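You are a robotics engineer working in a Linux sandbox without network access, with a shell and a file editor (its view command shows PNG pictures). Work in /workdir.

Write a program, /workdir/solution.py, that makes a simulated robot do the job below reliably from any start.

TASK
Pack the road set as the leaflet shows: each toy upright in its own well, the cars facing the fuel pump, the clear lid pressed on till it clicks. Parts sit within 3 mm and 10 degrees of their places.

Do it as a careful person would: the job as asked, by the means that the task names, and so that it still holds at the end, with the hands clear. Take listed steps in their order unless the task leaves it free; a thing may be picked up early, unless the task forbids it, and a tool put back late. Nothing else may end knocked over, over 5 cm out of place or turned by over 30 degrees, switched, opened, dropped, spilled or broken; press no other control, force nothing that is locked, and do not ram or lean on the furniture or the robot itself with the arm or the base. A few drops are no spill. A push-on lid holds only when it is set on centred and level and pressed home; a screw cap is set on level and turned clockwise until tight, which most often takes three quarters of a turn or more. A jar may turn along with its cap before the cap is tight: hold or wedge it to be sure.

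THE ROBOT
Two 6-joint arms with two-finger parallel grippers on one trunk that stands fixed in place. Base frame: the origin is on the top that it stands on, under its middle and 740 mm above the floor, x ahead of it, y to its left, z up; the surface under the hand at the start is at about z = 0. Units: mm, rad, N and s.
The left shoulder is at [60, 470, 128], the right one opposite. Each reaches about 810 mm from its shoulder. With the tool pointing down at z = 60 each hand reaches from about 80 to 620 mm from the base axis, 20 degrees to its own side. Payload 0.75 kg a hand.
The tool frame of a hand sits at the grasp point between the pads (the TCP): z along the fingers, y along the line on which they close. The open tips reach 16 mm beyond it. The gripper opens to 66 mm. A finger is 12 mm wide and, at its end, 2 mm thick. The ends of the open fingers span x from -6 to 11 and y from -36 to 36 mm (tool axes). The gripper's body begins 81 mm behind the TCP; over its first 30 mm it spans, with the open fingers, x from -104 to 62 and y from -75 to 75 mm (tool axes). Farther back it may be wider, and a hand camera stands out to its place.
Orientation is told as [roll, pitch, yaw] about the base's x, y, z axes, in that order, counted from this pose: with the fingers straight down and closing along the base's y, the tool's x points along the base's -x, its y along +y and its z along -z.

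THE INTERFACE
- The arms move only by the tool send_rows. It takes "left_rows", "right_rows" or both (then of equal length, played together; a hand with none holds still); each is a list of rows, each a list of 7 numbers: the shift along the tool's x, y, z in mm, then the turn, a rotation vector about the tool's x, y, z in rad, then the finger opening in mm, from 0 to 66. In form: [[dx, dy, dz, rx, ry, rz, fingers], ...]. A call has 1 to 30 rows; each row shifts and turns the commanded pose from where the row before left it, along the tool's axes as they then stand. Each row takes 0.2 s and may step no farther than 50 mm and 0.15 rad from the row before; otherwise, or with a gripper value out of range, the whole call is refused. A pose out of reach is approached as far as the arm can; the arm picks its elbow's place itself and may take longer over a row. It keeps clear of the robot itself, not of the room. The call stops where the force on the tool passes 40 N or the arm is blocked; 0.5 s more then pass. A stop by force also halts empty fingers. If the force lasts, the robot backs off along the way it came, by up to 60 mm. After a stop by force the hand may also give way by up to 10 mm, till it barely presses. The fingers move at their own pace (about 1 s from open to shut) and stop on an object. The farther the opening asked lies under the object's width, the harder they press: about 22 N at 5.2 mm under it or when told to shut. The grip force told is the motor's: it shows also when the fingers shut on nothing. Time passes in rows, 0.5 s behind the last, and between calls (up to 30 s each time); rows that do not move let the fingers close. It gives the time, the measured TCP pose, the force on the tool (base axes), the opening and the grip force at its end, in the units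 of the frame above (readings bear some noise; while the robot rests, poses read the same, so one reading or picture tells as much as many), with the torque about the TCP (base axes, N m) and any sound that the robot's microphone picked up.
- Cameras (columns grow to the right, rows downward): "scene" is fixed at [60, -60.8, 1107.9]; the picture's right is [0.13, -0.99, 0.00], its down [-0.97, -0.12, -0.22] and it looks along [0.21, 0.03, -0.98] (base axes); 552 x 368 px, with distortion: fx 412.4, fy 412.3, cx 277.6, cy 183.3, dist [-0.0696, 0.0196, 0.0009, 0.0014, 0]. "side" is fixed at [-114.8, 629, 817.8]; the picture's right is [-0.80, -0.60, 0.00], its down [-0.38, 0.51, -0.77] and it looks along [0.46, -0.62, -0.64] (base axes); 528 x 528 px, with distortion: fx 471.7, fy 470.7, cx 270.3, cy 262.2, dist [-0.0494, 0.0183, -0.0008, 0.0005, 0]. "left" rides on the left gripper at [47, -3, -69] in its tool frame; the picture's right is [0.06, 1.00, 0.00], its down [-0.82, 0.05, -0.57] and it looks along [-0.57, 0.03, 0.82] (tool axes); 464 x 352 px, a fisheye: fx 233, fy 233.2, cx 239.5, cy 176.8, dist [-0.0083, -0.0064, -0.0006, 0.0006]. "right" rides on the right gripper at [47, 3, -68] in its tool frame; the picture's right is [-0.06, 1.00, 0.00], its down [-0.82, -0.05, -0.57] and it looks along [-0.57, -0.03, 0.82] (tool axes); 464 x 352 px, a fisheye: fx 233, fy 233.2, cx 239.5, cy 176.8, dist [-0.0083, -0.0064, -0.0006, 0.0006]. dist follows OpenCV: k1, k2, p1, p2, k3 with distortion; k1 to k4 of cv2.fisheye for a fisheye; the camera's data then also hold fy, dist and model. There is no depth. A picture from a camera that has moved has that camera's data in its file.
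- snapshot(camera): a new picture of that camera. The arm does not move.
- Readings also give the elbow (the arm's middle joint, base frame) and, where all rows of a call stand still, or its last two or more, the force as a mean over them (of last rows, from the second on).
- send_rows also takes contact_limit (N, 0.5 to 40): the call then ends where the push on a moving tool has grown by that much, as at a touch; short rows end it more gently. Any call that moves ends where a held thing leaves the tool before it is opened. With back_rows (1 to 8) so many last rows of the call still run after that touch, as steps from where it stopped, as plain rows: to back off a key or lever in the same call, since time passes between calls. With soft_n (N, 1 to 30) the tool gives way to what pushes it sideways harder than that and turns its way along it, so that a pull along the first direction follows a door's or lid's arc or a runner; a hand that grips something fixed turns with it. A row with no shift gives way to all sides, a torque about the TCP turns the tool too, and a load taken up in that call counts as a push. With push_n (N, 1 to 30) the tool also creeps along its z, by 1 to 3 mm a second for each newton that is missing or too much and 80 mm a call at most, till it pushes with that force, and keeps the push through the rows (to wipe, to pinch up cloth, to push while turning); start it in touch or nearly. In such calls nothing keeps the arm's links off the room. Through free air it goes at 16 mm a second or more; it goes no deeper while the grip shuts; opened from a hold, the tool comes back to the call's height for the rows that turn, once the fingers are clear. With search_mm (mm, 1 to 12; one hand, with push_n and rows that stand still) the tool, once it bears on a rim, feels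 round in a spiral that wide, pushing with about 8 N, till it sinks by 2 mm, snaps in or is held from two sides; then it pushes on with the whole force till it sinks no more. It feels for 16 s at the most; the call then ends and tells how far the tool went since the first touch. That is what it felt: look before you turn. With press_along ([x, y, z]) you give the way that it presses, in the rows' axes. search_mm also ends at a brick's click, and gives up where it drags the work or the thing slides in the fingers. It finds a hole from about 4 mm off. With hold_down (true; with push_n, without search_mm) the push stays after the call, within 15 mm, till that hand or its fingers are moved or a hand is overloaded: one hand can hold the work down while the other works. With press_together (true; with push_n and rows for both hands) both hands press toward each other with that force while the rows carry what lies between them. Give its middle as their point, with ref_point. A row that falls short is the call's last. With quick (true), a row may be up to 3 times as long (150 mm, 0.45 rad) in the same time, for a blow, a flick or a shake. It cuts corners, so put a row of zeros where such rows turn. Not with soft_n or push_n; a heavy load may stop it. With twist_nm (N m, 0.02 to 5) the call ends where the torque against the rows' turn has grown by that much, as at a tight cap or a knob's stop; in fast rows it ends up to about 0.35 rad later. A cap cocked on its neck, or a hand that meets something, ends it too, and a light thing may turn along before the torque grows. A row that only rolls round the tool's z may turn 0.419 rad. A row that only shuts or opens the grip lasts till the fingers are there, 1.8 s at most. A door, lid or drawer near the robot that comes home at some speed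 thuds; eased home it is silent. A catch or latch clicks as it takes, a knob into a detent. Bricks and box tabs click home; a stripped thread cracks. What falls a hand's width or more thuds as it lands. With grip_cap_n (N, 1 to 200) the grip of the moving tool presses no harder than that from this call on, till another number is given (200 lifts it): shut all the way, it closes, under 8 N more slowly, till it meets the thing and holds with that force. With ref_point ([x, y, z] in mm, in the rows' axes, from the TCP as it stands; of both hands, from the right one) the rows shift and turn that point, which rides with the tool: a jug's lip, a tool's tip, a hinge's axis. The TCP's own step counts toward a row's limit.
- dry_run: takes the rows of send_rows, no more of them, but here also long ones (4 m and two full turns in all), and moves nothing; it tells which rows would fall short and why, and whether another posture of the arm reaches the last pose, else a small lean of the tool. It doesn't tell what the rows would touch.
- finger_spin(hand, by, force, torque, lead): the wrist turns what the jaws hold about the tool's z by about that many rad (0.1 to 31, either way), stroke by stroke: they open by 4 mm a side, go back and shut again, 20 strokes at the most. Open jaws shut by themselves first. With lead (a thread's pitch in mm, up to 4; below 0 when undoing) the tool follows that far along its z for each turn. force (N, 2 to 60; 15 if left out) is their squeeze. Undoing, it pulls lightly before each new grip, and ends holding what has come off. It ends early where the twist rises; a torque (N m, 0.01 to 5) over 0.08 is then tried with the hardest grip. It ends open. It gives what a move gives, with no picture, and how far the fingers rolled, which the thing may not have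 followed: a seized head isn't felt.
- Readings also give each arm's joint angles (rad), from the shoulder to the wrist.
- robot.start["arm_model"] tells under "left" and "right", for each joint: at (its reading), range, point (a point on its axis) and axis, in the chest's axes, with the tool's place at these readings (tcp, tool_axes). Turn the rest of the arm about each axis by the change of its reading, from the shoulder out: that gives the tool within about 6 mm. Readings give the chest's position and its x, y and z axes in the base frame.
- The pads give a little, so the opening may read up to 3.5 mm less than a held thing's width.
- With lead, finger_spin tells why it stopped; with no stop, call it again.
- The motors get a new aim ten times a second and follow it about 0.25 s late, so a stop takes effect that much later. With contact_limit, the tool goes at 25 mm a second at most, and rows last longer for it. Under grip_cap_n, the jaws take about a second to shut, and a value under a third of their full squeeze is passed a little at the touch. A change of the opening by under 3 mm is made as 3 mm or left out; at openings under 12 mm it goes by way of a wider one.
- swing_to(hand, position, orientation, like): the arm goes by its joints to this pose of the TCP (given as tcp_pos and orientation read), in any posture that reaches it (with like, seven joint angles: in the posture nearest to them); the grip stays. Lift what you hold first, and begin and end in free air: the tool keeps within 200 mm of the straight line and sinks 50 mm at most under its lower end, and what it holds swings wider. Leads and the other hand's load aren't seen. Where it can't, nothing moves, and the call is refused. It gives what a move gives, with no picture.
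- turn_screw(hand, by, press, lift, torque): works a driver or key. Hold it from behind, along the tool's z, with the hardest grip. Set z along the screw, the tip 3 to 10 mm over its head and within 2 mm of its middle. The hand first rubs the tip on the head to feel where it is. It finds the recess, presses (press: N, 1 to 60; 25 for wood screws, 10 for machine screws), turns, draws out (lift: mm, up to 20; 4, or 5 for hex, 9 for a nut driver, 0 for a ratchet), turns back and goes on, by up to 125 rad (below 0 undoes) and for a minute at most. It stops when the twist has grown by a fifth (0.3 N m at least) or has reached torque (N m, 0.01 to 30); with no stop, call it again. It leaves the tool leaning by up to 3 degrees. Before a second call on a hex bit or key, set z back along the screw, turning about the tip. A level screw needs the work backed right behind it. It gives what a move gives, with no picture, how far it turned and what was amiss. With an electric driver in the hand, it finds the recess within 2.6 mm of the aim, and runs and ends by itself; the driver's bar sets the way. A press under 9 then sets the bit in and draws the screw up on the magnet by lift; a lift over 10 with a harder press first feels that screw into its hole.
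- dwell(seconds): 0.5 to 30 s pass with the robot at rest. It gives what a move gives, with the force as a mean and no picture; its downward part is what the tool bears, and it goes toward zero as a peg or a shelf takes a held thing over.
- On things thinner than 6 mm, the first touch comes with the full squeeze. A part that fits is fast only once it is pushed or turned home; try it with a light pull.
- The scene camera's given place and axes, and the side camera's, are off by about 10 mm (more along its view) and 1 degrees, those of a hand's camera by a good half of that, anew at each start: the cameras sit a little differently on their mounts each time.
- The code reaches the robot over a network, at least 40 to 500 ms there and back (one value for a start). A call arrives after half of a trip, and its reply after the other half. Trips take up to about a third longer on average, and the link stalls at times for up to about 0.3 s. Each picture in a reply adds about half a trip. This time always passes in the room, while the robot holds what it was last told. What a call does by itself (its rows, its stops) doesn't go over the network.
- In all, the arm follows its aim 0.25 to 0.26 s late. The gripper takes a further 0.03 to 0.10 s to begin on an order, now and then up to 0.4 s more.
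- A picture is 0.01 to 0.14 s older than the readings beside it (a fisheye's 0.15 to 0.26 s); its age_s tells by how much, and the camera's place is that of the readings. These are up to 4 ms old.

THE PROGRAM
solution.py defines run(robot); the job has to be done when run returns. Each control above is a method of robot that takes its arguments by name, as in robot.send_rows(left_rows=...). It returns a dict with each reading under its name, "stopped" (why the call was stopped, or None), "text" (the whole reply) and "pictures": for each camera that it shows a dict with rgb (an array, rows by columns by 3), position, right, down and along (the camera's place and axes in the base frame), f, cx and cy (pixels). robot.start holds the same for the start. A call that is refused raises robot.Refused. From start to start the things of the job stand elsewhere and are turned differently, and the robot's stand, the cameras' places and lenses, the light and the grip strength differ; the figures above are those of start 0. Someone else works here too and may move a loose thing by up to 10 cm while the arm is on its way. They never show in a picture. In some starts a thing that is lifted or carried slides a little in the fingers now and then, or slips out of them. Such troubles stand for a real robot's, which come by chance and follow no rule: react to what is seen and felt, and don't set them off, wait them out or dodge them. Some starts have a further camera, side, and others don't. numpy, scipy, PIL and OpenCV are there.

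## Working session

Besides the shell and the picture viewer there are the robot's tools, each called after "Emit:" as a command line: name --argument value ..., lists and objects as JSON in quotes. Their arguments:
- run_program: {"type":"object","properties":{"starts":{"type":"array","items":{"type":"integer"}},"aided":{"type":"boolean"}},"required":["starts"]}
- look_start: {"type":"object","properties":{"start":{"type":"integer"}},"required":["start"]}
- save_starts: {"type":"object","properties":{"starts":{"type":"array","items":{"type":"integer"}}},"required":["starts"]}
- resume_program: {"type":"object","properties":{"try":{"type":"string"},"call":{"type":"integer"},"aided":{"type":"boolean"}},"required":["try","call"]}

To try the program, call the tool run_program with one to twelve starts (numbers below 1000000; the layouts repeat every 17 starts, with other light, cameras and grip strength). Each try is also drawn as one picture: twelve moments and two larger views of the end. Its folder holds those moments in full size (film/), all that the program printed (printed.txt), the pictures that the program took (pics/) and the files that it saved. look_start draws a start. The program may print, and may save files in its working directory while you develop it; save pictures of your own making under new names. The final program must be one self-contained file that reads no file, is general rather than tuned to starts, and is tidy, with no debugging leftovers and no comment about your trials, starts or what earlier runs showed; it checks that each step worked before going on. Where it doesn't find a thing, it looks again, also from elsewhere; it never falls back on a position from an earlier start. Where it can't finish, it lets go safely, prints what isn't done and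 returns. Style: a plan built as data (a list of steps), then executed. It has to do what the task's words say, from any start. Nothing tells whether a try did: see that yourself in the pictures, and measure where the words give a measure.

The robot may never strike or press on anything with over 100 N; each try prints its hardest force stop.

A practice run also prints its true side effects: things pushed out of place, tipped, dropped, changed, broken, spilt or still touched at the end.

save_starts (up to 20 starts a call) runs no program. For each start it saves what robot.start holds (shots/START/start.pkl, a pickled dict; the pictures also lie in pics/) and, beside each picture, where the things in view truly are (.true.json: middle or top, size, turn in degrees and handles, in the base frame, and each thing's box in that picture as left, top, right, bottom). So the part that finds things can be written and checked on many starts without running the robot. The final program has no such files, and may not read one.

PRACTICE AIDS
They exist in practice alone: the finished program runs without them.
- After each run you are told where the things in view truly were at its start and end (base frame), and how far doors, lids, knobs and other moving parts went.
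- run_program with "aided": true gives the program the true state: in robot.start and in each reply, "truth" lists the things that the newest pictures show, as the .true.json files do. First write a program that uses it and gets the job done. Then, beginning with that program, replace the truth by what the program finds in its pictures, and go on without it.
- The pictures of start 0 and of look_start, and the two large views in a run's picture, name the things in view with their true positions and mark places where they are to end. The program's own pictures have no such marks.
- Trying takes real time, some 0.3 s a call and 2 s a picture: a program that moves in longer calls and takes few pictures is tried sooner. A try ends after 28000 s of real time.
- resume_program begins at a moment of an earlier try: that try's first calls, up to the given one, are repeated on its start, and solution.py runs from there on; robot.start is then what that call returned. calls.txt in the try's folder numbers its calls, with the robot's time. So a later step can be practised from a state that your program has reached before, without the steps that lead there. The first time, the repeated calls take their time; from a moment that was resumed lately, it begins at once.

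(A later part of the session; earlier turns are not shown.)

```bash
cd /workdir && cat src/10_geometry.py src/20_pictures.py src/22_colours.py src/25_shapes.py
```

```text
import itertools
from dataclasses import dataclass, field
from functools import cache, cached_property

import cv2
import numpy as np
from scipy.cluster.vq import kmeans2
from scipy.optimize import least_squares
from scipy.spatial import ConvexHull
from scipy.spatial.distance import cdist
from scipy.spatial.transform import Rotation

# ---------------------------------------------------------------- geometry (mm, rad)

X, Y, Z = np.eye(3)
DEG = np.pi / 180


def unit(v):
    return v / (np.linalg.norm(v, axis=-1, keepdims=True) + 1e-12)


def wrap(angle):
    return (angle + np.pi) % (2 * np.pi) - np.pi


def frame(turn=(0, 0, 0), at=(0, 0, 0)):
    """A 4x4 pose from a rotation (vector or matrix) and a place."""
    turn = np.asarray(turn, float)
    pose = np.eye(4)
    pose[:3, :3] = turn if turn.ndim == 2 else cv2.Rodrigues(turn)[0]
    pose[:3, 3] = at
    return pose


def shift(*at):
    return frame(at=np.ravel(at))


def twist(v):
    return frame(v[3:6], v[:3])


def inv(pose):
    return frame(pose[:3, :3].T, -pose[:3, :3].T @ pose[:3, 3])


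def apply(pose, points):
    """Points moved by one pose, or by each of a stack of poses."""
    if pose.ndim == 2:
        return points @ pose[:3, :3].T + pose[:3, 3]
    return points @ pose[:, :3, :3].transpose(0, 2, 1) + pose[:, None, :3, 3]


def rotvec(pose):
    return Rotation.from_matrix(pose[..., :3, :3]).as_rotvec()


def difference(a, b):
    """The shift and the turn that lead from pose a to pose b, in a's axes."""
    step = inv(a) @ b
    return np.r_[step[:3, 3], rotvec(step)]


def turned(pose, turn, about):
    """The pose turned by a rotation vector about a point, both in the pose's parent frame."""
    return shift(about) @ frame(turn) @ shift(-np.asarray(about, float)) @ pose


def between(a, b, part):
    return a @ twist(difference(a, b) * part)


def heading(pose):
    return np.arctan2(pose[1, 0], pose[0, 0])


def axis_turns(axis, angles):
    """Rotation matrices about one coordinate axis, for an array of angles."""
    i, j = (axis + 1) % 3, (axis + 2) % 3
    out = np.zeros(np.shape(angles) + (3, 3))
    out[..., axis, axis] = 1
    out[..., i, i] = out[..., j, j] = np.cos(angles)
    out[..., j, i] = np.sin(angles)
    out[..., i, j] = -out[..., j, i]
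    return out


def frames(turns, places):
    out = np.zeros(turns.shape[:-2] + (4, 4))
    out[..., :3, :3], out[..., :3, 3], out[..., 3, 3] = turns, places, 1
    return out


TOOL_DOWN = frame(np.diag([-1.0, 1.0, -1.0]))


def tool_pose(at, yaw, reach_out=0.0, lean=0.0):
    """A tool pose whose camera looks toward yaw, its fingers raised that way by reach_out."""
    return frame(Z * yaw, at) @ frame(-Y * reach_out) @ frame(X * lean) @ TOOL_DOWN


class Trouble(Exception):
    """A step did not work out."""


class Stopped(Trouble):
    """The robot broke off a move."""


# ---------------------------------------------------------------- pictures

# Corners of a finger in the tool frame, y counted from half the opening.
TIP_NEAR, TIP_FAR, TIP_BACK = np.array([[8.52, 0.03, 16.05], [-1.35, -0.06, 16.0], [8.52, 1.71, 16.05]])
ROOT_FAR, ROOT_BACK = np.array([[-26.44, 7.0, -53.1], [18.92, 24.89, -36.1]])
FINGER_EDGES = [(TIP_NEAR, TIP_FAR, 6, 0.15, 0.85), (TIP_FAR, ROOT_FAR, 24, 0.03, 0.9),
                (ROOT_BACK, TIP_BACK, 24, 0.2, 0.97)]
FINGER_BLADE = np.array([TIP_NEAR, TIP_FAR, TIP_BACK, ROOT_FAR, ROOT_BACK,
                         [19, 5.3, -36], [-30, 8, -64], [-27, 27, -53]])
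FINGER_ROOT = np.array([[x, y, z] for x, z in [(18, -34), (26, -38), (30, -46), (26, -60), (-24, -60)]
                        for y in (7.5, 30)])
MIRROR = np.array([1, -1, 1])


def sample(image, pixels):
    """Image values at an array of sub-pixel places."""
    flat = pixels.reshape(-1, 2).astype(np.float32)
    padded = np.vstack([flat, np.zeros((-len(flat) % 1024, 2), np.float32)]).reshape(-1, 1024, 2)
    if not len(padded):
        return np.zeros(pixels.shape[:-1] + image.shape[2:], image.dtype)
    values = cv2.remap(image, padded, None, cv2.INTER_LINEAR, borderMode=cv2.BORDER_REPLICATE)
    return values.reshape(-1, *image.shape[2:])[:len(flat)].reshape(pixels.shape[:-1] + image.shape[2:])


class Picture:
    """One camera picture with its lens model, and the camera's pose as read and as corrected."""

    def __init__(self, data):
        self.rgb = np.asarray(data["rgb"], np.float32)
        self.grey = self.rgb.mean(2)
        self.size = np.array(self.grey.shape[::-1])
        self.focal = np.array([data["f"], data.get("fy", data["f"])], np.float32)
        self.centre = np.array([data["cx"], data["cy"]], np.float32)
        self.dist = np.r_[data.get("dist", []), np.zeros(5)].tolist()
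        self.fisheye = data.get("model") == "fisheye"
        u, _, v = np.linalg.svd(np.array([data["right"], data["down"], data["along"]]).T)
        self.pose = self.read = frame(u @ v, data["position"])
        self.arm = self.joints = self.opening = self.white = None
        self.clear = np.ones(self.grey.shape, np.float32)
        self.clear[:3] = self.clear[-3:] = self.clear[:, :3] = self.clear[:, -3:] = 0
        if self.fisheye:
            rows, cols = np.indices(self.grey.shape)
            self.clear[np.hypot(cols - self.centre[0], rows - self.centre[1]) > 1.03 * self.focal[0]] = 0

    @cached_property
    def warmth(self):
        return 100 * self.rgb[..., 0] / (self.rgb[..., 2] + 10)

    @cached_property
    def evidence(self):
        return colour_evidence(self.rgb, self.white)

    def evidence_at(self, pixels, colours):
        cols, rows = (np.clip(pixels[..., i] + 0.5, 0, self.size[i] - 1).astype(int) for i in (0, 1))
        return self.evidence[rows, cols, colours]

    def project(self, points):
        """Pixels of points given in the camera's frame."""
        d = self.dist
        if self.fisheye:
            radius = np.hypot(points[..., 0], points[..., 1]) + 1e-9
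            angle = np.minimum(np.arctan2(radius, points[..., 2]), 1.6)
            a2 = angle * angle
            scale = angle * (1 + a2 * (d[0] + a2 * (d[1] + a2 * (d[2] + a2 * d[3])))) / radius
            return points[..., :2] * scale[..., None] * self.focal + self.centre
        depth = np.maximum(points[..., 2], 1.0)
        x, y = points[..., 0] / depth, points[..., 1] / depth
        r2 = np.minimum(x * x + y * y, 2.0)
        scale = 1 + r2 * (d[0] + r2 * (d[1] + r2 * d[4]))
        bent = [x * scale + 2 * d[2] * x * y + d[3] * (r2 + 2 * x * x),
                y * scale + 2 * d[3] * x * y + d[2] * (r2 + 2 * y * y)]
        return np.stack(bent, -1) * self.focal + self.centre

    def pixels(self, points):
        """Pixels of points given in the base frame."""
        return self.project(apply(inv(self.pose), points))

    def rays(self, pixels):
        """Unit rays through pixels, in the camera's frame."""
        guess = (pixels - self.centre) / self.focal
        for _ in range(4):
            radius = np.linalg.norm(guess, axis=-1, keepdims=True) + 1e-9
            if self.fisheye:
                rays = np.concatenate([guess * np.sin(radius) / radius, np.cos(radius)], -1)
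            else:
                rays = unit(np.concatenate([guess, np.ones_like(radius)], -1))
            guess = guess + (pixels - self.project(rays)) / self.focal
        return rays

    def on_level(self, pixels, height):
        """Where the rays through pixels meet a level plane, in the base frame."""
        rays = self.rays(pixels) @ self.pose[:3, :3].T
        return self.pose[:3, 3] + rays * ((height - self.pose[2, 3]) / np.minimum(rays[..., 2:], -1e-3))

    def flatten(self, image, plane, half_size, cell):
        """The image laid onto a plane (posed in the camera's frame), rows along its y."""
        xs, ys = (np.arange(-half, half + 1e-6, cell) for half in half_size)
        grid = np.stack([*np.meshgrid(xs, ys), np.zeros((len(ys), len(xs)))], -1)
        pixels = self.project(apply(plane, grid)).astype(np.float32)
        return cv2.remap(image, pixels, None, cv2.INTER_LINEAR)

    def hull_mask(self, hulls, margin):
        """1 where none of the convex point sets (camera frame) shows, with a margin in pixels."""
        mask = np.ones(self.grey.shape, np.float32)
        for points in hulls:
            if points[:, 2].max() > 5:
                outline = cv2.convexHull(np.round(self.project(points)).astype(np.int32))
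                cv2.fillConvexPoly(mask, outline, 0)
        return cv2.erode(mask, np.ones((2 * margin + 1,) * 2))

    def hide_fingers(self, tool_in_camera, margin=2):
        hulls = [apply(tool_in_camera, (part + Y * self.opening / 2) * side)
                 for part in (FINGER_BLADE, FINGER_ROOT) for side in (1, MIRROR)]
        self.clear = self.clear * self.hull_mask(hulls, margin)

    def across(self, points, tangents):
        """Pixels of edge points (camera frame) and the edges' unit normals in the picture."""
        pixels = self.project(points)
        along = unit(self.project(points + 0.2 * tangents) - pixels)
        return pixels, np.c_[-along[:, 1], along[:, 0]]


def profiles(image, pixels, normals, reach):
    """Image values on short lines across edges, and the offsets at which they were taken."""
    offsets = np.arange(-reach - 1.5, reach + 1.6, 0.5)
    lines = pixels[:, None] + normals[:, None] * offsets[:, None]
    beside = np.c_[normals[:, 1], -normals[:, 0]][:, None] * 0.8
    return sample(image, np.array([lines - beside, lines, lines + beside])).mean(0), offsets


def peaks(slope, merit, offsets):
    """Per line, the sub-pixel place and the merit of the best local top of the slope."""
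    before, here, after = slope[:, :-2], slope[:, 1:-1], slope[:, 2:]
    merit = merit[:, 1:-1] * ((here >= before) & (here >= after))
    line, best = np.arange(len(slope)), merit.argmax(1)
    a, b, c = before[line, best], here[line, best], after[line, best]
    fine = np.clip((a - c) / (2 * (a - 2 * b + c) - 1e-6), -1, 1)
    return offsets[best + 1] + 0.75 + 0.5 * fine, merit[line, best]


def rising_edges(grey, pixels, normals, reach):
    """Offsets and strengths of the clearest dark-to-bright steps along the normals."""
    values, offsets = profiles(grey, pixels, normals, reach)
    slope = values[:, 3:] - values[:, :-3]
    return peaks(slope, slope, offsets)


@dataclass
class Matches:
    """Model points and the picture lines on which they were found."""
    picture: Picture
    to_camera: np.ndarray
    points: np.ndarray
    targets: np.ndarray
    normals: np.ndarray
    weights: np.ndarray

    def misses(self, pose):
        pixels = self.picture.project(apply(self.to_camera @ pose, self.points))
        return ((pixels - self.targets) * self.normals).sum(1)


def align(pose, matches, scale, prior=None):
    """Robust Gauss-Newton fit of a pose to edge matches; prior(pose) gives further residuals."""
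    weights = np.concatenate([m.weights for m in matches])
    steps = np.array([0.01] * 3 + [1e-4] * 3)
    nudges = [twist(row) for row in np.diag(steps)]

    def residuals(trial):
        return np.concatenate([m.misses(trial) for m in matches] + ([prior(trial)] if prior else []))

    for _ in range(3):
        now = residuals(pose)
        slopes = np.array([residuals(pose @ nudge) - now for nudge in nudges]).T / steps
        weight = np.ones(len(now))
        weight[:len(weights)] = weights / (1 + (now[:len(weights)] / scale) ** 2)
        normal = slopes.T @ (slopes * weight[:, None]) + np.diag([0.02] * 3 + [10.0] * 3)
        pose = pose @ twist(-np.linalg.solve(normal, slopes.T @ (weight * now)))
    return pose


def find_fingers(pictures, tool_in_camera):
    """The tool's pose in the camera's frame, from the open fingers' outline in several pictures."""
    picture = pictures[0]
    grey = np.percentile([p.grey for p in pictures], 70, axis=0).astype(np.float32)
    points = np.vstack([a + (b - a) * np.linspace(lo, hi, n)[:, None] for a, b, n, lo, hi in FINGER_EDGES])
    tangents = np.vstack([np.tile(unit(b - a), (n, 1)) for a, b, n, _, _ in FINGER_EDGES])
    points = points + Y * picture.opening / 2
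    points, tangents = np.vstack([points, points * MIRROR]), np.vstack([tangents, -tangents * MIRROR])
    tangents = tangents @ tool_in_camera[:3, :3].T
    _, normals = picture.across(apply(tool_in_camera, points), tangents)
    span = np.arange(-21, 21.1, 1.5)
    moves = np.array(list(itertools.product(span, span, span)))
    smooth = np.log(cv2.GaussianBlur(grey, (0, 0), 1.5) + 15)
    pixels = picture.project(apply(tool_in_camera, points[::2]) + moves[:, None])
    step = sample(smooth, pixels + 4 * normals[::2]) - sample(smooth, pixels - 4 * normals[::2])
    pose = shift(moves[np.minimum(step, 0.6).mean(1).argmax()]) @ tool_in_camera
    for reach in (7, 5, 3, 2, 2):
        pixels, normals = picture.across(apply(pose, points), tangents)
        offsets, strength = rising_edges(grey, pixels, normals, reach)
        found = Matches(picture, np.eye(4), points, pixels + normals * offsets[:, None], normals, 1.0 * (strength > 6))
        pose = align(pose, [found], reach / 5, lambda trial: difference(tool_in_camera, trial)[3:] * 60)
    return pose, np.mean((abs(found.misses(pose)) < 0.7) * found.weights)


# ---------------------------------------------------------------- colours

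# Each colour in full light relative to the base's white, its deepest shade, and how much it strays.
COLOURS = {
    "red": ((0.85, 0.23, 0.23), 0.22, 0.060), "orange": ((0.92, 0.38, 0.13), 0.22, 0.060),
    "yellow": ((1.00, 0.80, 0.17), 0.15, 0.075), "green": ((0.17, 0.64, 0.28), 0.25, 0.085),
    "teal": ((0.17, 0.55, 0.51), 0.25, 0.085), "blue": ((0.18, 0.39, 0.82), 0.22, 0.075),
    "white": ((1.05, 1.06, 1.07), 0.24, 0.025), "grey": ((0.55, 0.59, 0.64), 0.22, 0.030),
    "black": ((0.20, 0.21, 0.24), 0.10, 0.080), "mat": ((0.58, 0.68, 0.70), 0.30, 0.025),
    "wood": ((0.97, 0.84, 0.60), 0.22, 0.040),
}
COLOUR_NAMES = list(COLOURS)
MAT, WOOD, GREEN = (COLOUR_NAMES.index(name) for name in ("mat", "wood", "green"))
WOOD_GLOW = np.array([1.0, 0.88, 0.7])


def colour_evidence(rgb, white):
    """Per pixel and colour, from -1 to 1: how much better that colour explains it than any other."""
    shades = cv2.GaussianBlur(rgb / white.astype(np.float32), (0, 0), 0.7)
    squares, sums = (shades * shades).sum(2), shades.sum(2)

    def shaded(lit, deepest, brightest):
        lit = lit.astype(np.float32)
        along = shades @ lit
        shade = np.clip(along / (lit @ lit), deepest, brightest)
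        return squares - 2 * shade * along + shade * shade * (lit @ lit)

    def glaring(lit):
        lit = 0.9 * lit.astype(np.float32)
        glare = np.clip((sums - lit.sum()) / 3, 0, 0.7)
        return squares - 2 * shades @ lit + lit @ lit + glare * (3 * glare - 2 * sums + 2 * lit.sum())

    likely = np.zeros((len(COLOURS),) + squares.shape, np.float32)
    for layer, (name, (lit, deepest, stray)) in zip(likely, COLOURS.items()):
        lit = np.array(lit)
        looks = [(1, shaded(lit, deepest, 1.15))]
        if name not in ("mat", "wood"):
            looks += [(0.04 if name == "black" else 0.25, glaring(lit)), (0.6, shaded(lit * WOOD_GLOW, deepest, 0.6))]
        spread = 4 * (0.012 + stray * np.sqrt(squares / 2)) ** 2
        for odds, miss in looks:
            np.maximum(layer, odds / (1 + np.maximum(miss, 0) / spread) ** 3, out=layer)
    rival = np.maximum(likely[[MAT, WOOD]].max(0), 0.3 * likely.max(0)) + 0.01
    evidence = (likely - rival) / (likely + rival)
    evidence[MAT] = (likely[MAT] - likely[WOOD]) / (likely[MAT] + likely[WOOD] + 0.01)
    return np.ascontiguousarray(np.moveaxis(evidence, 0, 2))


# ---------------------------------------------------------------- shapes made of convex parts

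def box(length, width, low, high, x=0.0, y=0.0, bevel=0.0):
    corners = np.array(list(itertools.product((-1, 1), repeat=3)))
    half = np.array([length, width, high - low]) / 2
    return np.vstack([corners * (half - bevel * (1 - axis)) for axis in np.eye(3)]) + [x, y, (low + high) / 2]


def lathe(*rings, sides=24):
    """A round part about z from (radius, height) pairs."""
    angles = np.arange(sides) * 2 * np.pi / sides
    return np.vstack([np.c_[r * np.cos(angles), r * np.sin(angles), np.full(sides, z)] for r, z in rings])


def prism(outline, width, y=0.0):
    """An (x, z) outline drawn out along y."""
    return np.array([[x, y + side * width / 2, z] for x, z in outline for side in (-1, 1)])


def disc(radius, width, z, x=0.0, sides=24):
    return prism(lathe((radius, 0), sides=sides)[:, :2] + [x, z], width)


def sphere_points(count):
    z = 1 - (2 * np.arange(count) + 1) / count
    angles = np.arange(count) * np.pi * (3 - 5 ** 0.5)
    return np.c_[np.sqrt(1 - z * z) * np.cos(angles), np.sqrt(1 - z * z) * np.sin(angles), z]


VIEW_DIRECTIONS = sphere_points(150)


@dataclass
class View:
    """A picture, the mask of its usable pixels, and the height under which a thing is hidden in a well."""
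    picture: Picture
    mask: np.ndarray
    lowest: float = -np.inf


class Shape:
    """Coloured convex parts, with sample points on their edges and on their outer surface."""

    def __init__(self, parts, spacing=1.5):
        self.parts = [points for _, points in parts]
        self.colours = np.array([COLOUR_NAMES.index(colour) for colour, _ in parts])
        self.colour = self.colours[0]
        self.hulls = [ConvexHull(points) for points in self.parts]
        planes = [np.unique(hull.equations.round(5), axis=0) for hull in self.hulls]
        self.planes = np.vstack(planes)
        self.firsts = np.cumsum([0] + [len(p) for p in planes[:-1]])
        corners = np.vstack(self.parts)
        self.corners = corners[ConvexHull(corners).vertices]
        self.centre = (corners.min(0) + corners.max(0)) / 2
        self.radius = np.linalg.norm(self.corners - self.centre, axis=1).max()
        self.spacing = spacing

    def distances(self, points):
        """How far points lie outside each part, at least (negative inside)."""
        return np.maximum.reduceat(points @ self.planes[:, :3].T + self.planes[:, 3], self.firsts, axis=-1)

    def cast(self, origins, rays):
        """Distance along each ray to the first part it meets (inf for none), and that part's colour (-1)."""
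        normals = self.planes[:, :3].T
        closing = rays @ normals + 1e-12
        travel = -(origins @ normals + self.planes[:, 3]) / closing
        enter = np.maximum.reduceat(np.where(closing < 0, travel, -np.inf), self.firsts, axis=1)
        leave = np.minimum.reduceat(np.where(closing > 0, travel, np.inf), self.firsts, axis=1)
        enter[(enter > leave) | (leave < 0)] = np.inf
        depth = enter.min(1)
        return depth, np.where(np.isinf(depth), -1, self.colours[enter.argmin(1)])

    @cached_property
    def edges(self):
        """Points on the parts' edges, the edges' directions, and the normals of the faces beside them."""
        found = []
        for hull in self.hulls:
            for face, corner in np.argwhere(hull.neighbors > np.arange(len(hull.neighbors))[:, None]):
                normals = hull.equations[[face, hull.neighbors[face, corner]], :3]
                a, b = hull.points[np.delete(hull.simplices[face], corner)]
                count = int(round(np.linalg.norm(b - a) / self.spacing)) * (normals[0] @ normals[1] < 0.9999)
                found += [[a + (b - a) * (i + 0.5) / count, unit(b - a), *normals] for i in range(count)]
        found = np.array(found)
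        return found[self.distances(found[:, 0]).min(1) > -0.01]

    def skin(self, spacing):
        """Points that cover the outer surface, its edges and corners first."""
        points = np.vstack([self.corners, self.edges[:, 0], self.surface[0]])
        kept, nearest = [0], np.full(len(points), np.inf)
        while True:
            nearest = np.minimum(nearest, np.linalg.norm(points - points[kept[-1]], axis=1))
            open_corners = nearest[:len(self.corners)] > spacing / 3
            if not open_corners.any() and nearest.max() < spacing:
                return points[kept]
            kept.append(nearest[:len(self.corners) if open_corners.any() else None].argmax())

    @cached_property
    def cover(self):
        return self.skin(self.radius / 6)

    @cached_property
    def surface(self):
        """Evenly spread points, their colours, and the area each shows toward each view direction."""
        triangles = np.vstack([hull.points[hull.simplices] for hull in self.hulls])
        normals = np.vstack([hull.equations[:, :3] for hull in self.hulls])
        colours = np.repeat(self.colours, [len(hull.simplices) for hull in self.hulls])
        areas = np.linalg.norm(np.cross(triangles[:, 1] - triangles[:, 0], triangles[:, 2] - triangles[:, 0]), axis=1) / 2
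        random = np.random.default_rng(0)
        chosen = random.choice(len(areas), 8000, p=areas / areas.sum())
        points = np.einsum("nk,nkj->nj", random.dirichlet(np.ones(3), len(chosen)), triangles[chosen])
        outside = self.distances(points + 0.005 * normals[chosen]).min(1) > 0
        points, chosen = points[outside], chosen[outside]
        apart = np.c_[points, 2 * normals[chosen], 3 * np.eye(len(COLOUR_NAMES))[colours[chosen]]]
        centres, cluster = kmeans2(apart, apart[:240], minit="matrix", iter=6)
        kept = np.argmin(cdist(centres, apart), axis=1)
        share = np.bincount(cluster, minlength=len(kept)) * areas.sum() / 8000
        points, normals = points[kept], normals[chosen[kept]]
        shown = [np.isinf(self.cast(points + 0.05 * normals, np.tile(way, (len(kept), 1)))[0]) for way in VIEW_DIRECTIONS]
        return points, normals * share[:, None], colours[chosen[kept]], np.array(shown)

    def outline(self, eye):
        """The edge points that show from the eye (in the shape's frame): borders of colours and creases.

        Gives the points, their tangents, and the colours on their two sides (-1 is the background)."""
        points, tangents, first, second = self.edges.transpose(1, 0, 2)
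        rays = points - eye
        aside = 0.05 * unit(np.cross(rays, tangents))
        (near, before), (far, after) = self.cast(eye, rays - aside), self.cast(eye, rays + aside)
        facing = np.maximum((unit(rays) * first).sum(1), (unit(rays) * second).sum(1))
        crease = (facing < -0.15) & ((first * second).sum(1) < 0.3) & (abs(first[:, 2] - second[:, 2]) > 0.7)
        active = ((before != after) | crease) & (abs(np.minimum(near, far) - 1) < 0.01)
        return points[active], tangents[active], before[active], after[active]

    def match(self, view, pose, reach):
        """Find the outline in a view, up to reach pixels from where the pose puts it."""
        picture, to_camera = view.picture, inv(view.picture.pose)
        seen = to_camera @ pose
        points, tangents, before, after = self.outline(inv(seen)[:3, 3])
        pixels, normals = picture.across(apply(seen, points), tangents @ seen[:3, :3].T)
        free = (sample(view.mask, pixels + normals) > 0.99) & (sample(view.mask, pixels - normals) > 0.99)
        free &= apply(pose, points)[:, 2] > view.lowest
        points, pixels, normals, before, after = points[free], pixels[free], normals[free], before[free], after[free]
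        values, offsets = profiles(picture.rgb / picture.white.astype(np.float32), pixels, normals, reach)
        slope = np.linalg.norm(values[:, 3:] - values[:, :-3], axis=2)
        middles = offsets[:-3] + 0.75
        agreement = np.zeros(slope.shape)
        for colours, sign in ((before, -1.3), (after, 1.3)):
            inside, outside = (picture.evidence_at(pixels[:, None] + normals[:, None] * (middles + way)[:, None], colours[:, None])
                               for way in (sign, -sign))
            agreement += (inside - outside) * ((colours >= 0) & (before != after))[:, None]
        merit = np.sqrt(slope) * np.clip(0.4 + agreement, 0.03, 1.5) / (1 + (middles / reach) ** 2)
        found, merit = peaks(slope, merit, offsets)
        return Matches(picture, to_camera, points, pixels + normals * found[:, None], normals, np.clip(merit * 5 - 0.2, 0, 1))

    def score(self, poses, views):
        """For a stack of poses: the area (mm2) whose colours the views confirm, and the area they show."""
        points, areas, colours, shown = self.surface
        confirmed, visible = np.zeros((2, len(poses)))
        for view in views:
            seen = inv(view.picture.pose) @ poses
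            eye = -unit(np.einsum("nij,ni->nj", seen[:, :3, :3], seen[:, :3, 3]))
            pixels = view.picture.project(apply(seen.astype(np.float32), points.astype(np.float32)))
            weights = np.maximum(eye @ areas.T, 0) * shown[(eye @ VIEW_DIRECTIONS.T).argmax(1)] * sample(view.mask, pixels)
            if view.lowest > -np.inf:
                weights *= apply(poses, points)[..., 2] > view.lowest
            confirmed += (weights * view.picture.evidence_at(pixels, colours)).sum(1)
            visible += weights.sum(1)
        return confirmed, visible
```

```bash
cd /workdir && cat src/30_base.py src/35_toys.py src/40_arm.py src/45_calibration.py
```

```text
# ---------------------------------------------------------------- the base and its wells

MAT_TOP = 9.0
BASE_TOP = 25.6
BASE_HALF = np.array([145.0, 90.0])
WELL_DEPTH = 12.0
WALL_TOP = 5.4


@dataclass(eq=False)
class Well:
    """A well in the base's frame (x toward the pump, y toward the cones); no width means round."""
    toy: str
    x: float
    y: float
    length: float
    width: float = 0.0

    @property
    def seat(self):
        """The pose of the packed toy in the base's frame."""
        return shift(self.x, self.y, -WELL_DEPTH)

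    def outline(self):
        """Points on the rim, and the directions that lead out of the well there."""
        if not self.width:
            angles = np.arange(0, 2 * np.pi, 5 / self.length)
            out = np.c_[np.cos(angles), np.sin(angles), 0 * angles]
            return [self.x, self.y, 0] + out * self.length / 2, out
        points, out = [], []
        for normal, depth, side in [(X, self.length, self.width), (-X, self.length, self.width),
                                    (Y, self.width, self.length), (-Y, self.width, self.length)]:
            for along in np.linspace(2 - side / 2, side / 2 - 2, int(side / 2.5)):
                points.append([self.x, self.y, 0] + normal * depth / 2 + np.cross(Z, normal) * along)
                out.append(normal)
        return np.array(points), np.array(out)


# The leaflet's steps, in their order.
LEAFLET = [
    [Well("cone", x, 54, 27.4, 27.4) for x in (-110, -66, 66, 110)],
    [Well("stop sign", -22, 54, 24.3), Well("arrow sign", 22, 54, 24.3)],
    [Well("barrier", -98, 0, 53.5, 19.5), Well("barrier", 98, 0, 53.5, 19.5), Well("traffic light", 0, 0, 22.4, 22.4)],
    [Well("drum", -44, 0, 27.3), Well("drum", 44, 0, 27.3)],
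    [Well("red car", -98, -54, 59.6, 27.3), Well("blue car", -26, -54, 59.6, 27.3),
     Well("green car", 46, -54, 59.6, 27.3), Well("fuel pump", 110, -54, 25.5, 19.4)],
]
WELLS = [well for step in LEAFLET for well in step]
RIM_POINTS, RIM_OUT = (np.vstack(part) for part in zip(*(well.outline() for well in WELLS)))
BORDER_POINTS, BORDER_OUT = (part[::2] for part in Well("", 0, 0, 274.2, 164.2).outline())
FEWEST_POINTS = 30


def fit_base(picture, pose, reaches, mask=None, prior=None):
    """Refine the base's pose in the camera's frame on the wells' rims and on the border of its white top.

    Gives the pose, the number of points that fit, and the number of those in view."""
    clear = picture.clear if mask is None else picture.clear * mask
    behind_wall = ((inv(pose)[:3, 3] - BORDER_POINTS) * BORDER_OUT).sum(1, keepdims=True) > 0
    outlines = [(picture.grey, RIM_POINTS, RIM_OUT, 1), (picture.warmth, BORDER_POINTS + Z * WALL_TOP * behind_wall, -BORDER_OUT, 0.4)]
    for reach in reaches:
        matches = []
        for image, points, to_white, weight in outlines:
            pixels, normals = picture.across(apply(pose, points), np.cross(Z, to_white) @ pose[:3, :3].T)
            seen = (sample(clear, pixels + 2 * normals) > 0.99) & (sample(clear, pixels - 2 * normals) > 0.99)
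            pixels, normals = pixels[seen], normals[seen]
            offsets, strength = rising_edges(image, pixels, normals, reach)
            matches.append(Matches(picture, np.eye(4), points[seen], pixels + normals * offsets[:, None], normals,
                                   weight * np.clip((strength - 4) / 12, 0, 1)))
        in_view = sum(len(found.points) for found in matches)
        if in_view < FEWEST_POINTS:
            return pose, 0, in_view
        pose = align(pose, matches, max(reach / 5, 0.3), prior)
    good = np.concatenate([(abs(found.misses(pose)) < slack) & (found.weights > 0.1) for found, slack in zip(matches, (0.5, 1))])
    return pose, int(good.sum()), in_view


def base_pattern(cell):
    """The base's top as a band-passed picture: white with dark wells."""
    xs, ys = (np.arange(-half, half + 1e-6, cell) for half in BASE_HALF - 5)
    x, y = np.meshgrid(xs, ys)
    top = np.ones(x.shape, np.float32)
    for well in WELLS:
        if well.width:
            top[(abs(x - well.x) < well.length / 2) & (abs(y - well.y) < well.width / 2)] = 0
        else:
            top[np.hypot(x - well.x, y - well.y) < well.length / 2] = 0
    return cv2.GaussianBlur(top, (0, 0), 1) - cv2.GaussianBlur(top, (0, 0), 10 / cell)


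def search_base(picture, guess, span, turns, heights=(0,), mask=None):
    """Look for the base around a guessed pose (camera frame); gives what fit_base gives."""
    cell = 2.5
    pattern = base_pattern(cell)
    clear = picture.clear if mask is None else picture.clear * mask
    layers = np.dstack([np.log(cv2.GaussianBlur(picture.rgb.min(2), (0, 0), 0.7) + 15) * clear, clear])
    candidates = []
    for turn, height in itertools.product(turns, heights):
        plane = guess @ frame(Z * turn, Z * height)
        flat = picture.flatten(layers, plane, BASE_HALF - 5 + span, cell)
        mean = cv2.GaussianBlur(flat, (0, 0), 10 / cell)
        detail = np.clip(flat[..., 0] - flat[..., 1] * mean[..., 0] / (mean[..., 1] + 1e-3), -0.5, 0.5)
        match = cv2.matchTemplate(detail, pattern, cv2.TM_CCORR)
        row, col = np.unravel_index(match.argmax(), match.shape)
        candidates.append((match.max(), plane @ shift(col * cell - span, row * cell - span, 0)))
    candidates.sort(key=lambda c: -c[0])
    coarse = 6 / np.linalg.norm(candidates[0][1][:3, 3]) * picture.focal[0]
    reaches = np.maximum(np.round(coarse * np.array([1, 0.8, 0.6, 0.4, 0.3, 0.2, 0.1])), 2)
    return max((fit_base(picture, pose, reaches, mask) for _, pose in candidates[:4]), key=lambda fit: fit[1])


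def level_base(pose):
    """The pose with its known height and no tilt."""
    return frame(Z * heading(pose), [pose[0, 3], pose[1, 3], BASE_TOP])


def base_white(sightings):
    """A camera's colour for the base's white top in full light, from (picture, base in camera) pairs."""
    spots = np.array([[x, y, 0] for x in range(-130, 131, 5) for y in (-26, 26)])
    colours = []
    for picture, seen in sightings:
        pixels = picture.project(apply(seen, spots))
        colours.append(sample(cv2.blur(picture.rgb, (3, 3)), pixels[sample(picture.clear, pixels) > 0.99]))
    colours = np.vstack(colours)
    return np.median(colours[colours.sum(1) >= np.percentile(colours.sum(1), 75)], axis=0)


# ---------------------------------------------------------------- the toys

PRINT = 0.04


class Kind(Shape):
    """A kind of toy, standing on its origin.

    turns: how many turns about its upright axis leave it looking the same. downs: the ways in which it can lie.
    pinches: (point, closing axis, width, demerit) for the fingertips."""

    def __init__(self, colour, parts, turns, downs, pinches, flips=False):
        super().__init__(parts)
        self.colour, self.turns, self.pinches = COLOUR_NAMES.index(colour), turns, pinches
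        self.height = self.corners[:, 2].max()
        self.alike = [frame(Z * 2 * np.pi * i / turns) for i in range(turns)]
        if flips:
            self.alike += [turned(pose, X * np.pi, self.centre) for pose in self.alike]
        self.alike = np.array(self.alike)
        self.rests = []
        for down in [-Z, *downs]:
            pose = frame(Rotation.align_vectors([-Z], [down])[0].as_matrix())
            x, y, _ = apply(pose, self.centre)
            self.rests.append(shift(-x, -y, -apply(pose, self.corners)[:, 2].min()) @ pose)


def cone():
    rings = [(10.3 - 0.15 * (z - 4), z) for z in (4, 19.3, 29, 44)]
    parts = [("orange", box(26, 26, 0, 4))]
    parts += [(colour, lathe(*rings[i:i + 2])) for i, colour in enumerate(("orange", "white", "orange"))]
    axes = [frame(Z * turn * DEG)[:3, 1] for turn in (0, 30, 60)]
    return Kind("orange", parts, 4, [X + 0.218 * Z], [(Z * 24, axis, 14.6, 0.2 * (i > 0)) for i, axis in enumerate(axes)])


def drum():
    parts = [("yellow", lathe((12.8, 0), (12.8, 38)))]
    parts += [("black", lathe((12.82, z - 0.8), (12.82, z + 0.8))) for z in (12.4, 25.6)]
    return Kind("yellow", parts, 12, [X], [(Z * 24, Y, 25.6, 0)], flips=True)


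def sign(colour, *marks):
    parts = [("grey", lathe((11.5, 0), (11.5, 5.5))), ("grey", lathe((3, 5), (3, 31), sides=12)), (colour, disc(12.5, 6.7, 42.5))]
    parts += [("white", prism(np.array(mark) + [0, 42.5], 6.7 + PRINT)) for mark in marks]
    return Kind(colour, parts, 2, [Y + 0.164 * Z], [(Z * 39, Y, 6.7, 0), (Z * 42.5, X, 25, 1.5), (Z * 22, X, 6, 2)])


def barrier():
    parts = [("white", box(52, 18, 0, 5.7)), ("white", box(52, 8, 22.7, 38))]
    parts += [("white", box(6, 7, 5, 23, x)) for x in (-18, 18)]
    for x in (-25.6, -8.1, 9.4):
        stripe = prism([(x, 23), (x + 9, 23), (x + 16.5, 37.7), (x + 7.5, 37.7)], 0.4 + PRINT, -3.8)
        parts += [("red", stripe), ("red", stripe * [-1, -1, 1])]
    return Kind("white", parts, 2, [Y + 0.155 * Z], [(Z * 28, Y, 8, 0), (Z * 29, X, 52, 1.5)])


def traffic_light():
    parts = [("black", box(21, 21, 0, 6)), ("grey", lathe((3.5, 5), (3.5, 28), sides=12)), ("black", box(15, 15, 27, 59))]
    for colour, z in (("green", 32.9), ("yellow", 43), ("red", 53.1)):
        lamp = disc(4.7, 15 + PRINT, z, sides=12)
        parts += [(colour, lamp), (colour, lamp[:, [1, 0, 2]])]
    return Kind("black", parts, 4, [X + 0.057 * Z], [(Z * 41, Y, 15, 0)])


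def fuel_pump():
    parts = [("black", box(24, 18, 0, 6)), ("teal", box(20, 13.8, 5, 45.7, bevel=1)),
             ("white", lathe((3.1, 45.7), (5.5, 50.3), (3.1, 55), sides=12)), ("white", box(14.5, 13.8 + PRINT, 30.8, 42.4)),
             ("black", box(10.4, 13.8 + 2 * PRINT, 34.5, 38.8)), ("white", box(18, 13.8 + PRINT, 18.4, 23.3))]
    return Kind("teal", parts, 2, [X + 0.052 * Z, Y + 0.054 * Z], [(Z * 32, Y, 13.8, 0), (Z * 32, X, 20, 0.4)])


def car(colour):
    parts = [(colour, box(58, 24, 3.6, 17, bevel=1.8)), (colour, box(29, 22, 28.3, 29, -9.6)),
             ("black", prism([(-25.8, 16.5), (11.7, 16.5), (4.7, 28.5), (-23.9, 28.5)], 21.2))]
    for x in (-18.5, 18.5):
        parts += [("black", disc(6, 26, 6, x, 16)), ("grey", disc(3.2, 26 + PRINT, 6, x, 8))]
    return Kind(colour, parts, 1, [Y, -Y, Z], [(np.array([-4, 0, 20]), Y, 21.2, 0), (Z * 11, Y, 24, 1), (Z * 11, X, 58, 2)])


KINDS = {
    "red car": car("red"), "blue car": car("blue"), "green car": car("green"), "drum": drum(), "cone": cone(),
    "fuel pump": fuel_pump(),
    "stop sign": sign("red", [(-8.1, -2.6), (8.1, -2.6), (8.1, 2.6), (-8.1, 2.6)]),
    "arrow sign": sign("blue", [(-1.9, -8.6), (1.9, -8.6), (1.9, 0), (-1.9, 0)], [(-6.6, 0), (6.6, 0), (0, 8.6)]),
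    "barrier": barrier(), "traffic light": traffic_light(),
}


@dataclass(eq=False)
class Thing:
    """Something whose pose is known; a toy that has been packed also knows its well."""
    name: str
    shape: Shape
    pose: np.ndarray
    well: Well = None

    @property
    def centre(self):
        return apply(self.pose, self.shape.centre)


# ---------------------------------------------------------------- the arms

OPEN = 66.0
WRIST_TO_TOOL = np.array([[0.0, 0, 1], [0, 1, 0], [-1, 0, 0]])
JOINT_LOW = np.array([-2.9, -1.6, 0.55, -2.9, 0.2, -2.93])
JOINT_HIGH = np.array([2.9, 1.15, 3.0, 2.9, 2.13, 2.93])
# A joint rests SAG per N m of weight beyond its aim, and trails it by its friction.
SAG = np.array([0, 2.5, 2.1, 5.0, 3.0, 0]) * 1e-3
FRICTION = np.array([5.3, 3.3, 2.7, 2.0, 2.0, 4.3]) * 1e-3
FRICTION_PER_LOAD = np.array([0, 1.25, 1.2, 3.0, 3.0, 0]) * 1e-3
LINK_MASSES = np.array([0.79, 0.32, 0.41, 0.12, 0.85])


class Arm:
    """Kinematics, calibration and friction-compensated motion of one arm.

    Joint angles and poses are the true ones: what is read, plus the calibrated offsets."""

    def __init__(self, robot, name):
        self.robot, self.name = robot, name
        start = robot.start
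        model = start["arm_model"][name]
        points = np.array(model["point"])
        self.side = 1 if points[0, 1] > 0 else -1
        self.shoulder = points[1] + start["chest position"]
        self.upper, self.fore = np.linalg.norm(points[[3, 5]] - points[[1, 3]], axis=1)
        self.hand = np.linalg.norm(model["tcp"] - points[5])
        self.crank = np.arctan2((points[3] - points[1]) @ unit((points[5] - points[1]) * [1, 1, 0]),
                                points[3, 2] - points[1, 2]) - model["at"][1]
        self.offsets = np.zeros(6)
        self.white = self.held = self.grip = None
        self.reply = start
        self.opening = OPEN
        self.anchored = False
        self.aim = self.goal = self.joints
        self.trail = np.zeros(6)
        self.bias = np.zeros(6)
        first = start["pictures"].get(name) or robot.snapshot(camera=name)["pictures"][name]
        self.mount = self.read_mount = inv(self.pose) @ Picture(first).read

    # Kinematics.

    def links(self, q):
        """Elbow, wrist, tool pose and joint axes for joint angles (one set or a stack)."""
        q = np.asarray(q, float)
        waist = axis_turns(2, q[..., 0])
        elbow = self.shoulder + (waist @ axis_turns(1, q[..., 1] + self.crank))[..., 2] * self.upper
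        fore = waist @ axis_turns(1, q[..., 1] + q[..., 2] - np.pi / 2)
        wrist = elbow + fore[..., 0] * self.fore
        bent = fore @ axis_turns(0, q[..., 3]) @ axis_turns(1, q[..., 4])
        tool = frames(bent @ axis_turns(0, q[..., 5]) @ WRIST_TO_TOOL, wrist + bent[..., 0] * self.hand)
        return elbow, wrist, tool, [waist[..., 2], waist[..., 1], waist[..., 1], fore[..., 0], bent[..., 1], bent[..., 0]]

    def forward(self, q):
        return self.links(q)[2]

    def inverse(self, pose):
        """Joint angles for a tool pose (one or a stack), with the elbow up."""
        wrist = pose[..., :3, 3] - pose[..., :3, 2] * self.hand - self.shoulder
        out = np.hypot(wrist[..., 0], wrist[..., 1])
        far = np.hypot(out, wrist[..., 2])
        a, b = self.upper, self.fore
        waist = np.arctan2(wrist[..., 1], wrist[..., 0])
        at_shoulder = np.arccos(np.clip((a * a + far * far - b * b) / (2 * a * far), -1, 1))
        shoulder = np.arctan2(out, wrist[..., 2]) - at_shoulder - self.crank
        elbow = np.arccos(np.clip((far * far - a * a - b * b) / (2 * a * b), -1, 1)) + self.crank
        fore = axis_turns(2, waist) @ axis_turns(1, shoulder + elbow - np.pi / 2)
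        rest = np.swapaxes(fore, -1, -2) @ pose[..., :3, :3] @ WRIST_TO_TOOL.T
        return np.stack([waist, shoulder, elbow, np.arctan2(rest[..., 1, 0], -rest[..., 2, 0]),
                         np.arccos(np.clip(rest[..., 0, 0], -1, 1)), np.arctan2(rest[..., 0, 1], rest[..., 0, 2])], -1)

    def room(self, q):
        """How far the joints stay from their limits (rad); below 0 they are out of range."""
        read = q - self.offsets
        return np.minimum(read - JOINT_LOW, JOINT_HIGH - read).min(-1)

    def within_reach(self, pose, margin=0.05):
        """The pose, drawn toward the shoulder and lowered a little if the arm needs that."""
        inward = unit((self.shoulder - pose[:3, 3]) * [1, 1, 0]) - 0.3 * Z
        trials = np.array([shift(inward * way) @ pose for way in range(0, 130, 10)])
        return trials[np.minimum(self.room(self.inverse(trials)), margin).argmax()]

    def slack(self, q):
        """Each joint's sag under the arm's weight, and its friction (rad)."""
        elbow, wrist, tool, axes = self.links(q)
        pivots = [self.shoulder, self.shoulder, elbow, wrist, wrist, wrist]
        centres = np.array([self.shoulder + 0.7 * (elbow - self.shoulder), elbow + 0.35 * (wrist - elbow),
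                            elbow + 0.84 * (wrist - elbow), wrist + 45 * tool[:3, 2], wrist + 95 * tool[:3, 2]])
        torque = np.zeros(6)
        for j in range(1, 6):
            lever = LINK_MASSES[j - 1:] @ (centres[j - 1:] - pivots[j])
            torque[j] = -9.81e-3 * (axes[j][0] * lever[1] - axes[j][1] * lever[0])
        return SAG * torque, FRICTION + FRICTION_PER_LOAD * abs(torque)

    # Readings.

    @property
    def joints(self):
        turn = Rotation.from_euler("xyz", self.reply[f"{self.name}_orientation"]).as_matrix()
        return self.inverse(frame(turn, self.reply[f"{self.name}_tcp_pos"]) @ TOOL_DOWN) + self.offsets

    @property
    def pose(self):
        return self.forward(self.joints)

    @property
    def width(self):
        return self.reply[f"{self.name}_width"]

    def look(self):
        picture = Picture(self.robot.snapshot(camera=self.name)["pictures"][self.name])
        picture.arm, picture.opening, picture.white = self, self.width, self.white
        picture.joints, picture.pose = self.joints - self.offsets, self.pose @ self.mount
        return picture

    # Motion.

    def anchor(self):
        """Give the motors a known aim, right where the arm is."""
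        self.goal, self.trail, self.bias = self.joints, np.zeros(6), np.zeros(6)
        self.aim = self.goal - self.offsets - self.slack(self.goal)[0]
        pose = self.forward(self.aim)
        angles = Rotation.from_matrix((pose @ TOOL_DOWN)[:3, :3]).as_euler("xyz")
        self.reply = self.robot.swing_to(hand=self.name, position=pose[:3, 3].tolist(), orientation=angles.tolist(),
                                         like=self.reply[f"{self.name}_joint angles"])
        self.anchored = True

    def row_to(self, q):
        """The row that takes the joints to q, aiming ahead by their friction."""
        sag, friction = self.slack(q)
        self.trail = np.clip(self.trail + (q - self.goal) / 0.0015, -1, 1)
        aim = q - self.offsets - sag + self.trail * friction + self.bias
        row = difference(self.forward(self.aim), self.forward(aim)).tolist() + [float(self.opening)]
        self.goal, self.aim = q, aim
        return row

    def send(self, rows, **options):
        for first in range(0, len(rows), 30):
            self.reply = self.robot.send_rows(**{f"{self.name}_rows": rows[first:first + 30]}, **options)
            if self.reply["stopped"]:
                self.goal, self.aim, self.anchored = self.joints, self.joints - self.offsets, False
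                raise Stopped(f"the {self.name} arm was stopped: {self.reply['stopped']}")

    def run(self, path, speed=34.0, rest=0):
        """Move through joint positions at speed mm a row, then stand for some rows."""
        rows = []
        for q in path:
            start = self.goal
            poses = self.forward(np.linspace(start, q, 9))
            length = 8 * np.linalg.norm(np.diff(poses[:, :3, 3], axis=0), axis=1).max()
            turn = 8 * np.linalg.norm(rotvec(poses[:-1].transpose(0, 2, 1) @ poses[1:]), axis=1).max()
            count = int(np.ceil(max(length / speed, turn / min(0.115, speed / 120), 1e-6)))
            if count > 2:
                self.bias = self.bias * 0.5
            rows += [self.row_to(start + (q - start) * (i + 1) / count) for i in range(count)]
        self.send(rows + [[0.0] * 6 + [float(self.opening)]] * rest)

    def line(self, poses, step, start=None):
        """Joint positions along straight lines through the poses, from the start or else from the present goal."""
        path, start = [], self.forward(self.goal) if start is None else start
        for pose in poses:
            change = difference(start, pose)
            count = int(np.ceil(max(np.linalg.norm(change[:3]) / step, np.linalg.norm(change[3:]) / min(0.1, step / 80), 1e-6)))
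            path += [self.inverse(between(start, pose, (i + 1) / count)) for i in range(count)]
            start = pose
        return path

    def rise(self, height, **options):
        """Go straight up, and then a little toward the shoulder where the reach ends."""
        start = self.forward(self.goal)
        self.move(*(self.within_reach(shift(Z * height * part) @ start, 0) for part in (1 / 3, 2 / 3, 1)), **options)

    def move(self, *poses, speed=20.0, rest=0):
        """Move along straight lines through tool poses."""
        path = self.line(poses, speed * 0.98)
        if self.room(np.array(path)).min() < -0.05 or abs(np.diff([self.goal] + path, axis=0)).max() > 0.9:
            raise Trouble("a move is out of the arm's reach")
        self.run(path, speed, rest)

    def trim(self):
        """Make up, in the moves to come, for most of what the joints fall short now."""
        self.bias = self.bias + np.clip(self.goal - self.joints, -0.008, 0.008) * 0.7

    def set_fingers(self, opening, **options):
        self.opening = float(np.clip(opening, 0, OPEN))
        self.send([[0.0] * 6 + [self.opening]] * 2, **options)


# ---------------------------------------------------------------- calibration on the base

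OFFSET_SPREAD = np.array([0.03, 0.01, 0.015, 0.05, 0.05, 0.05])
MOUNT_SPREAD = np.array([6, 6, 6, 0.009, 0.009, 0.009])


def solve_calibration(sightings, fingers):
    """Fit joint offsets, camera mounts and the base's place to sightings of the base.

    A sighting is (picture, base in the camera's frame); fingers maps each arm to its tool's pose in
    the camera's frame. Gives {arm: (offsets, mount)}, the base's pose and each sighting's misfit (mm)."""
    arms = list(fingers)
    tips = np.array([TIP_NEAR + Y * OPEN / 2, TIP_NEAR - Y * OPEN / 2])
    guess = level_base(sightings[0][0].pose @ sightings[0][1])

    def unpack(v):
        fits = {arm: (part[:6] * OFFSET_SPREAD, arm.read_mount @ twist(part[6:] * MOUNT_SPREAD))
                for arm, part in zip(arms, v[3:].reshape(-1, 12))}
        return fits, guess @ frame(Z * v[2] / 100, [v[0], v[1], 0])

    def misfits(fits, base):
        cameras = [p.arm.forward(p.joints + fits[p.arm][0]) @ fits[p.arm][1] for p, _ in sightings]
        return np.array([difference(base @ inv(seen), camera) for (_, seen), camera in zip(sightings, cameras)]) * [1, 1, 1, 300, 300, 400]

    def residuals(v):
        fits, base = unpack(v)
        rows = misfits(fits, base).ravel() / 0.5
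        at_tips = [(apply(fits[arm][1] @ fingers[arm], tips) - tips).ravel() / 0.25 for arm in arms]
        return np.concatenate([rows / (1 + rows ** 2 / 16) ** 0.25, *at_tips, v[3:]])

    fits, base = unpack(least_squares(residuals, np.zeros(3 + 12 * len(arms)), method="lm").x)
    return fits, base, np.sqrt((misfits(fits, base) ** 2).mean(1))


# Where the right hand looks at the base from: offset from its middle, yaw, reach-out and lean (degrees).
CALIBRATION_VIEWS = [((-54, -150, 170), -60, -20, 10), ((-84, 0, 200), 20, 35, -20), ((6, -140, 175), 110, 35, -20),
                     ((-94, -160, 170), 150, -20, -20), ((-34, -130, 175), 130, 30, 20), ((-14, -50, 170), -160, -15, 20)]


def calibration_pose(arm, base, view):
    (x, y, z), yaw, reach_out, lean = view
    flip = -arm.side
    at = [min(base[0, 3], 365) + x, np.clip(base[1, 3] * flip, -60, 30) * flip + y * flip, z]
    return arm.within_reach(tool_pose(at, yaw * flip * DEG, reach_out * DEG, lean * flip * DEG))


def parked(arm):
    return tool_pose([260, arm.side * 500, 270], 0)
```

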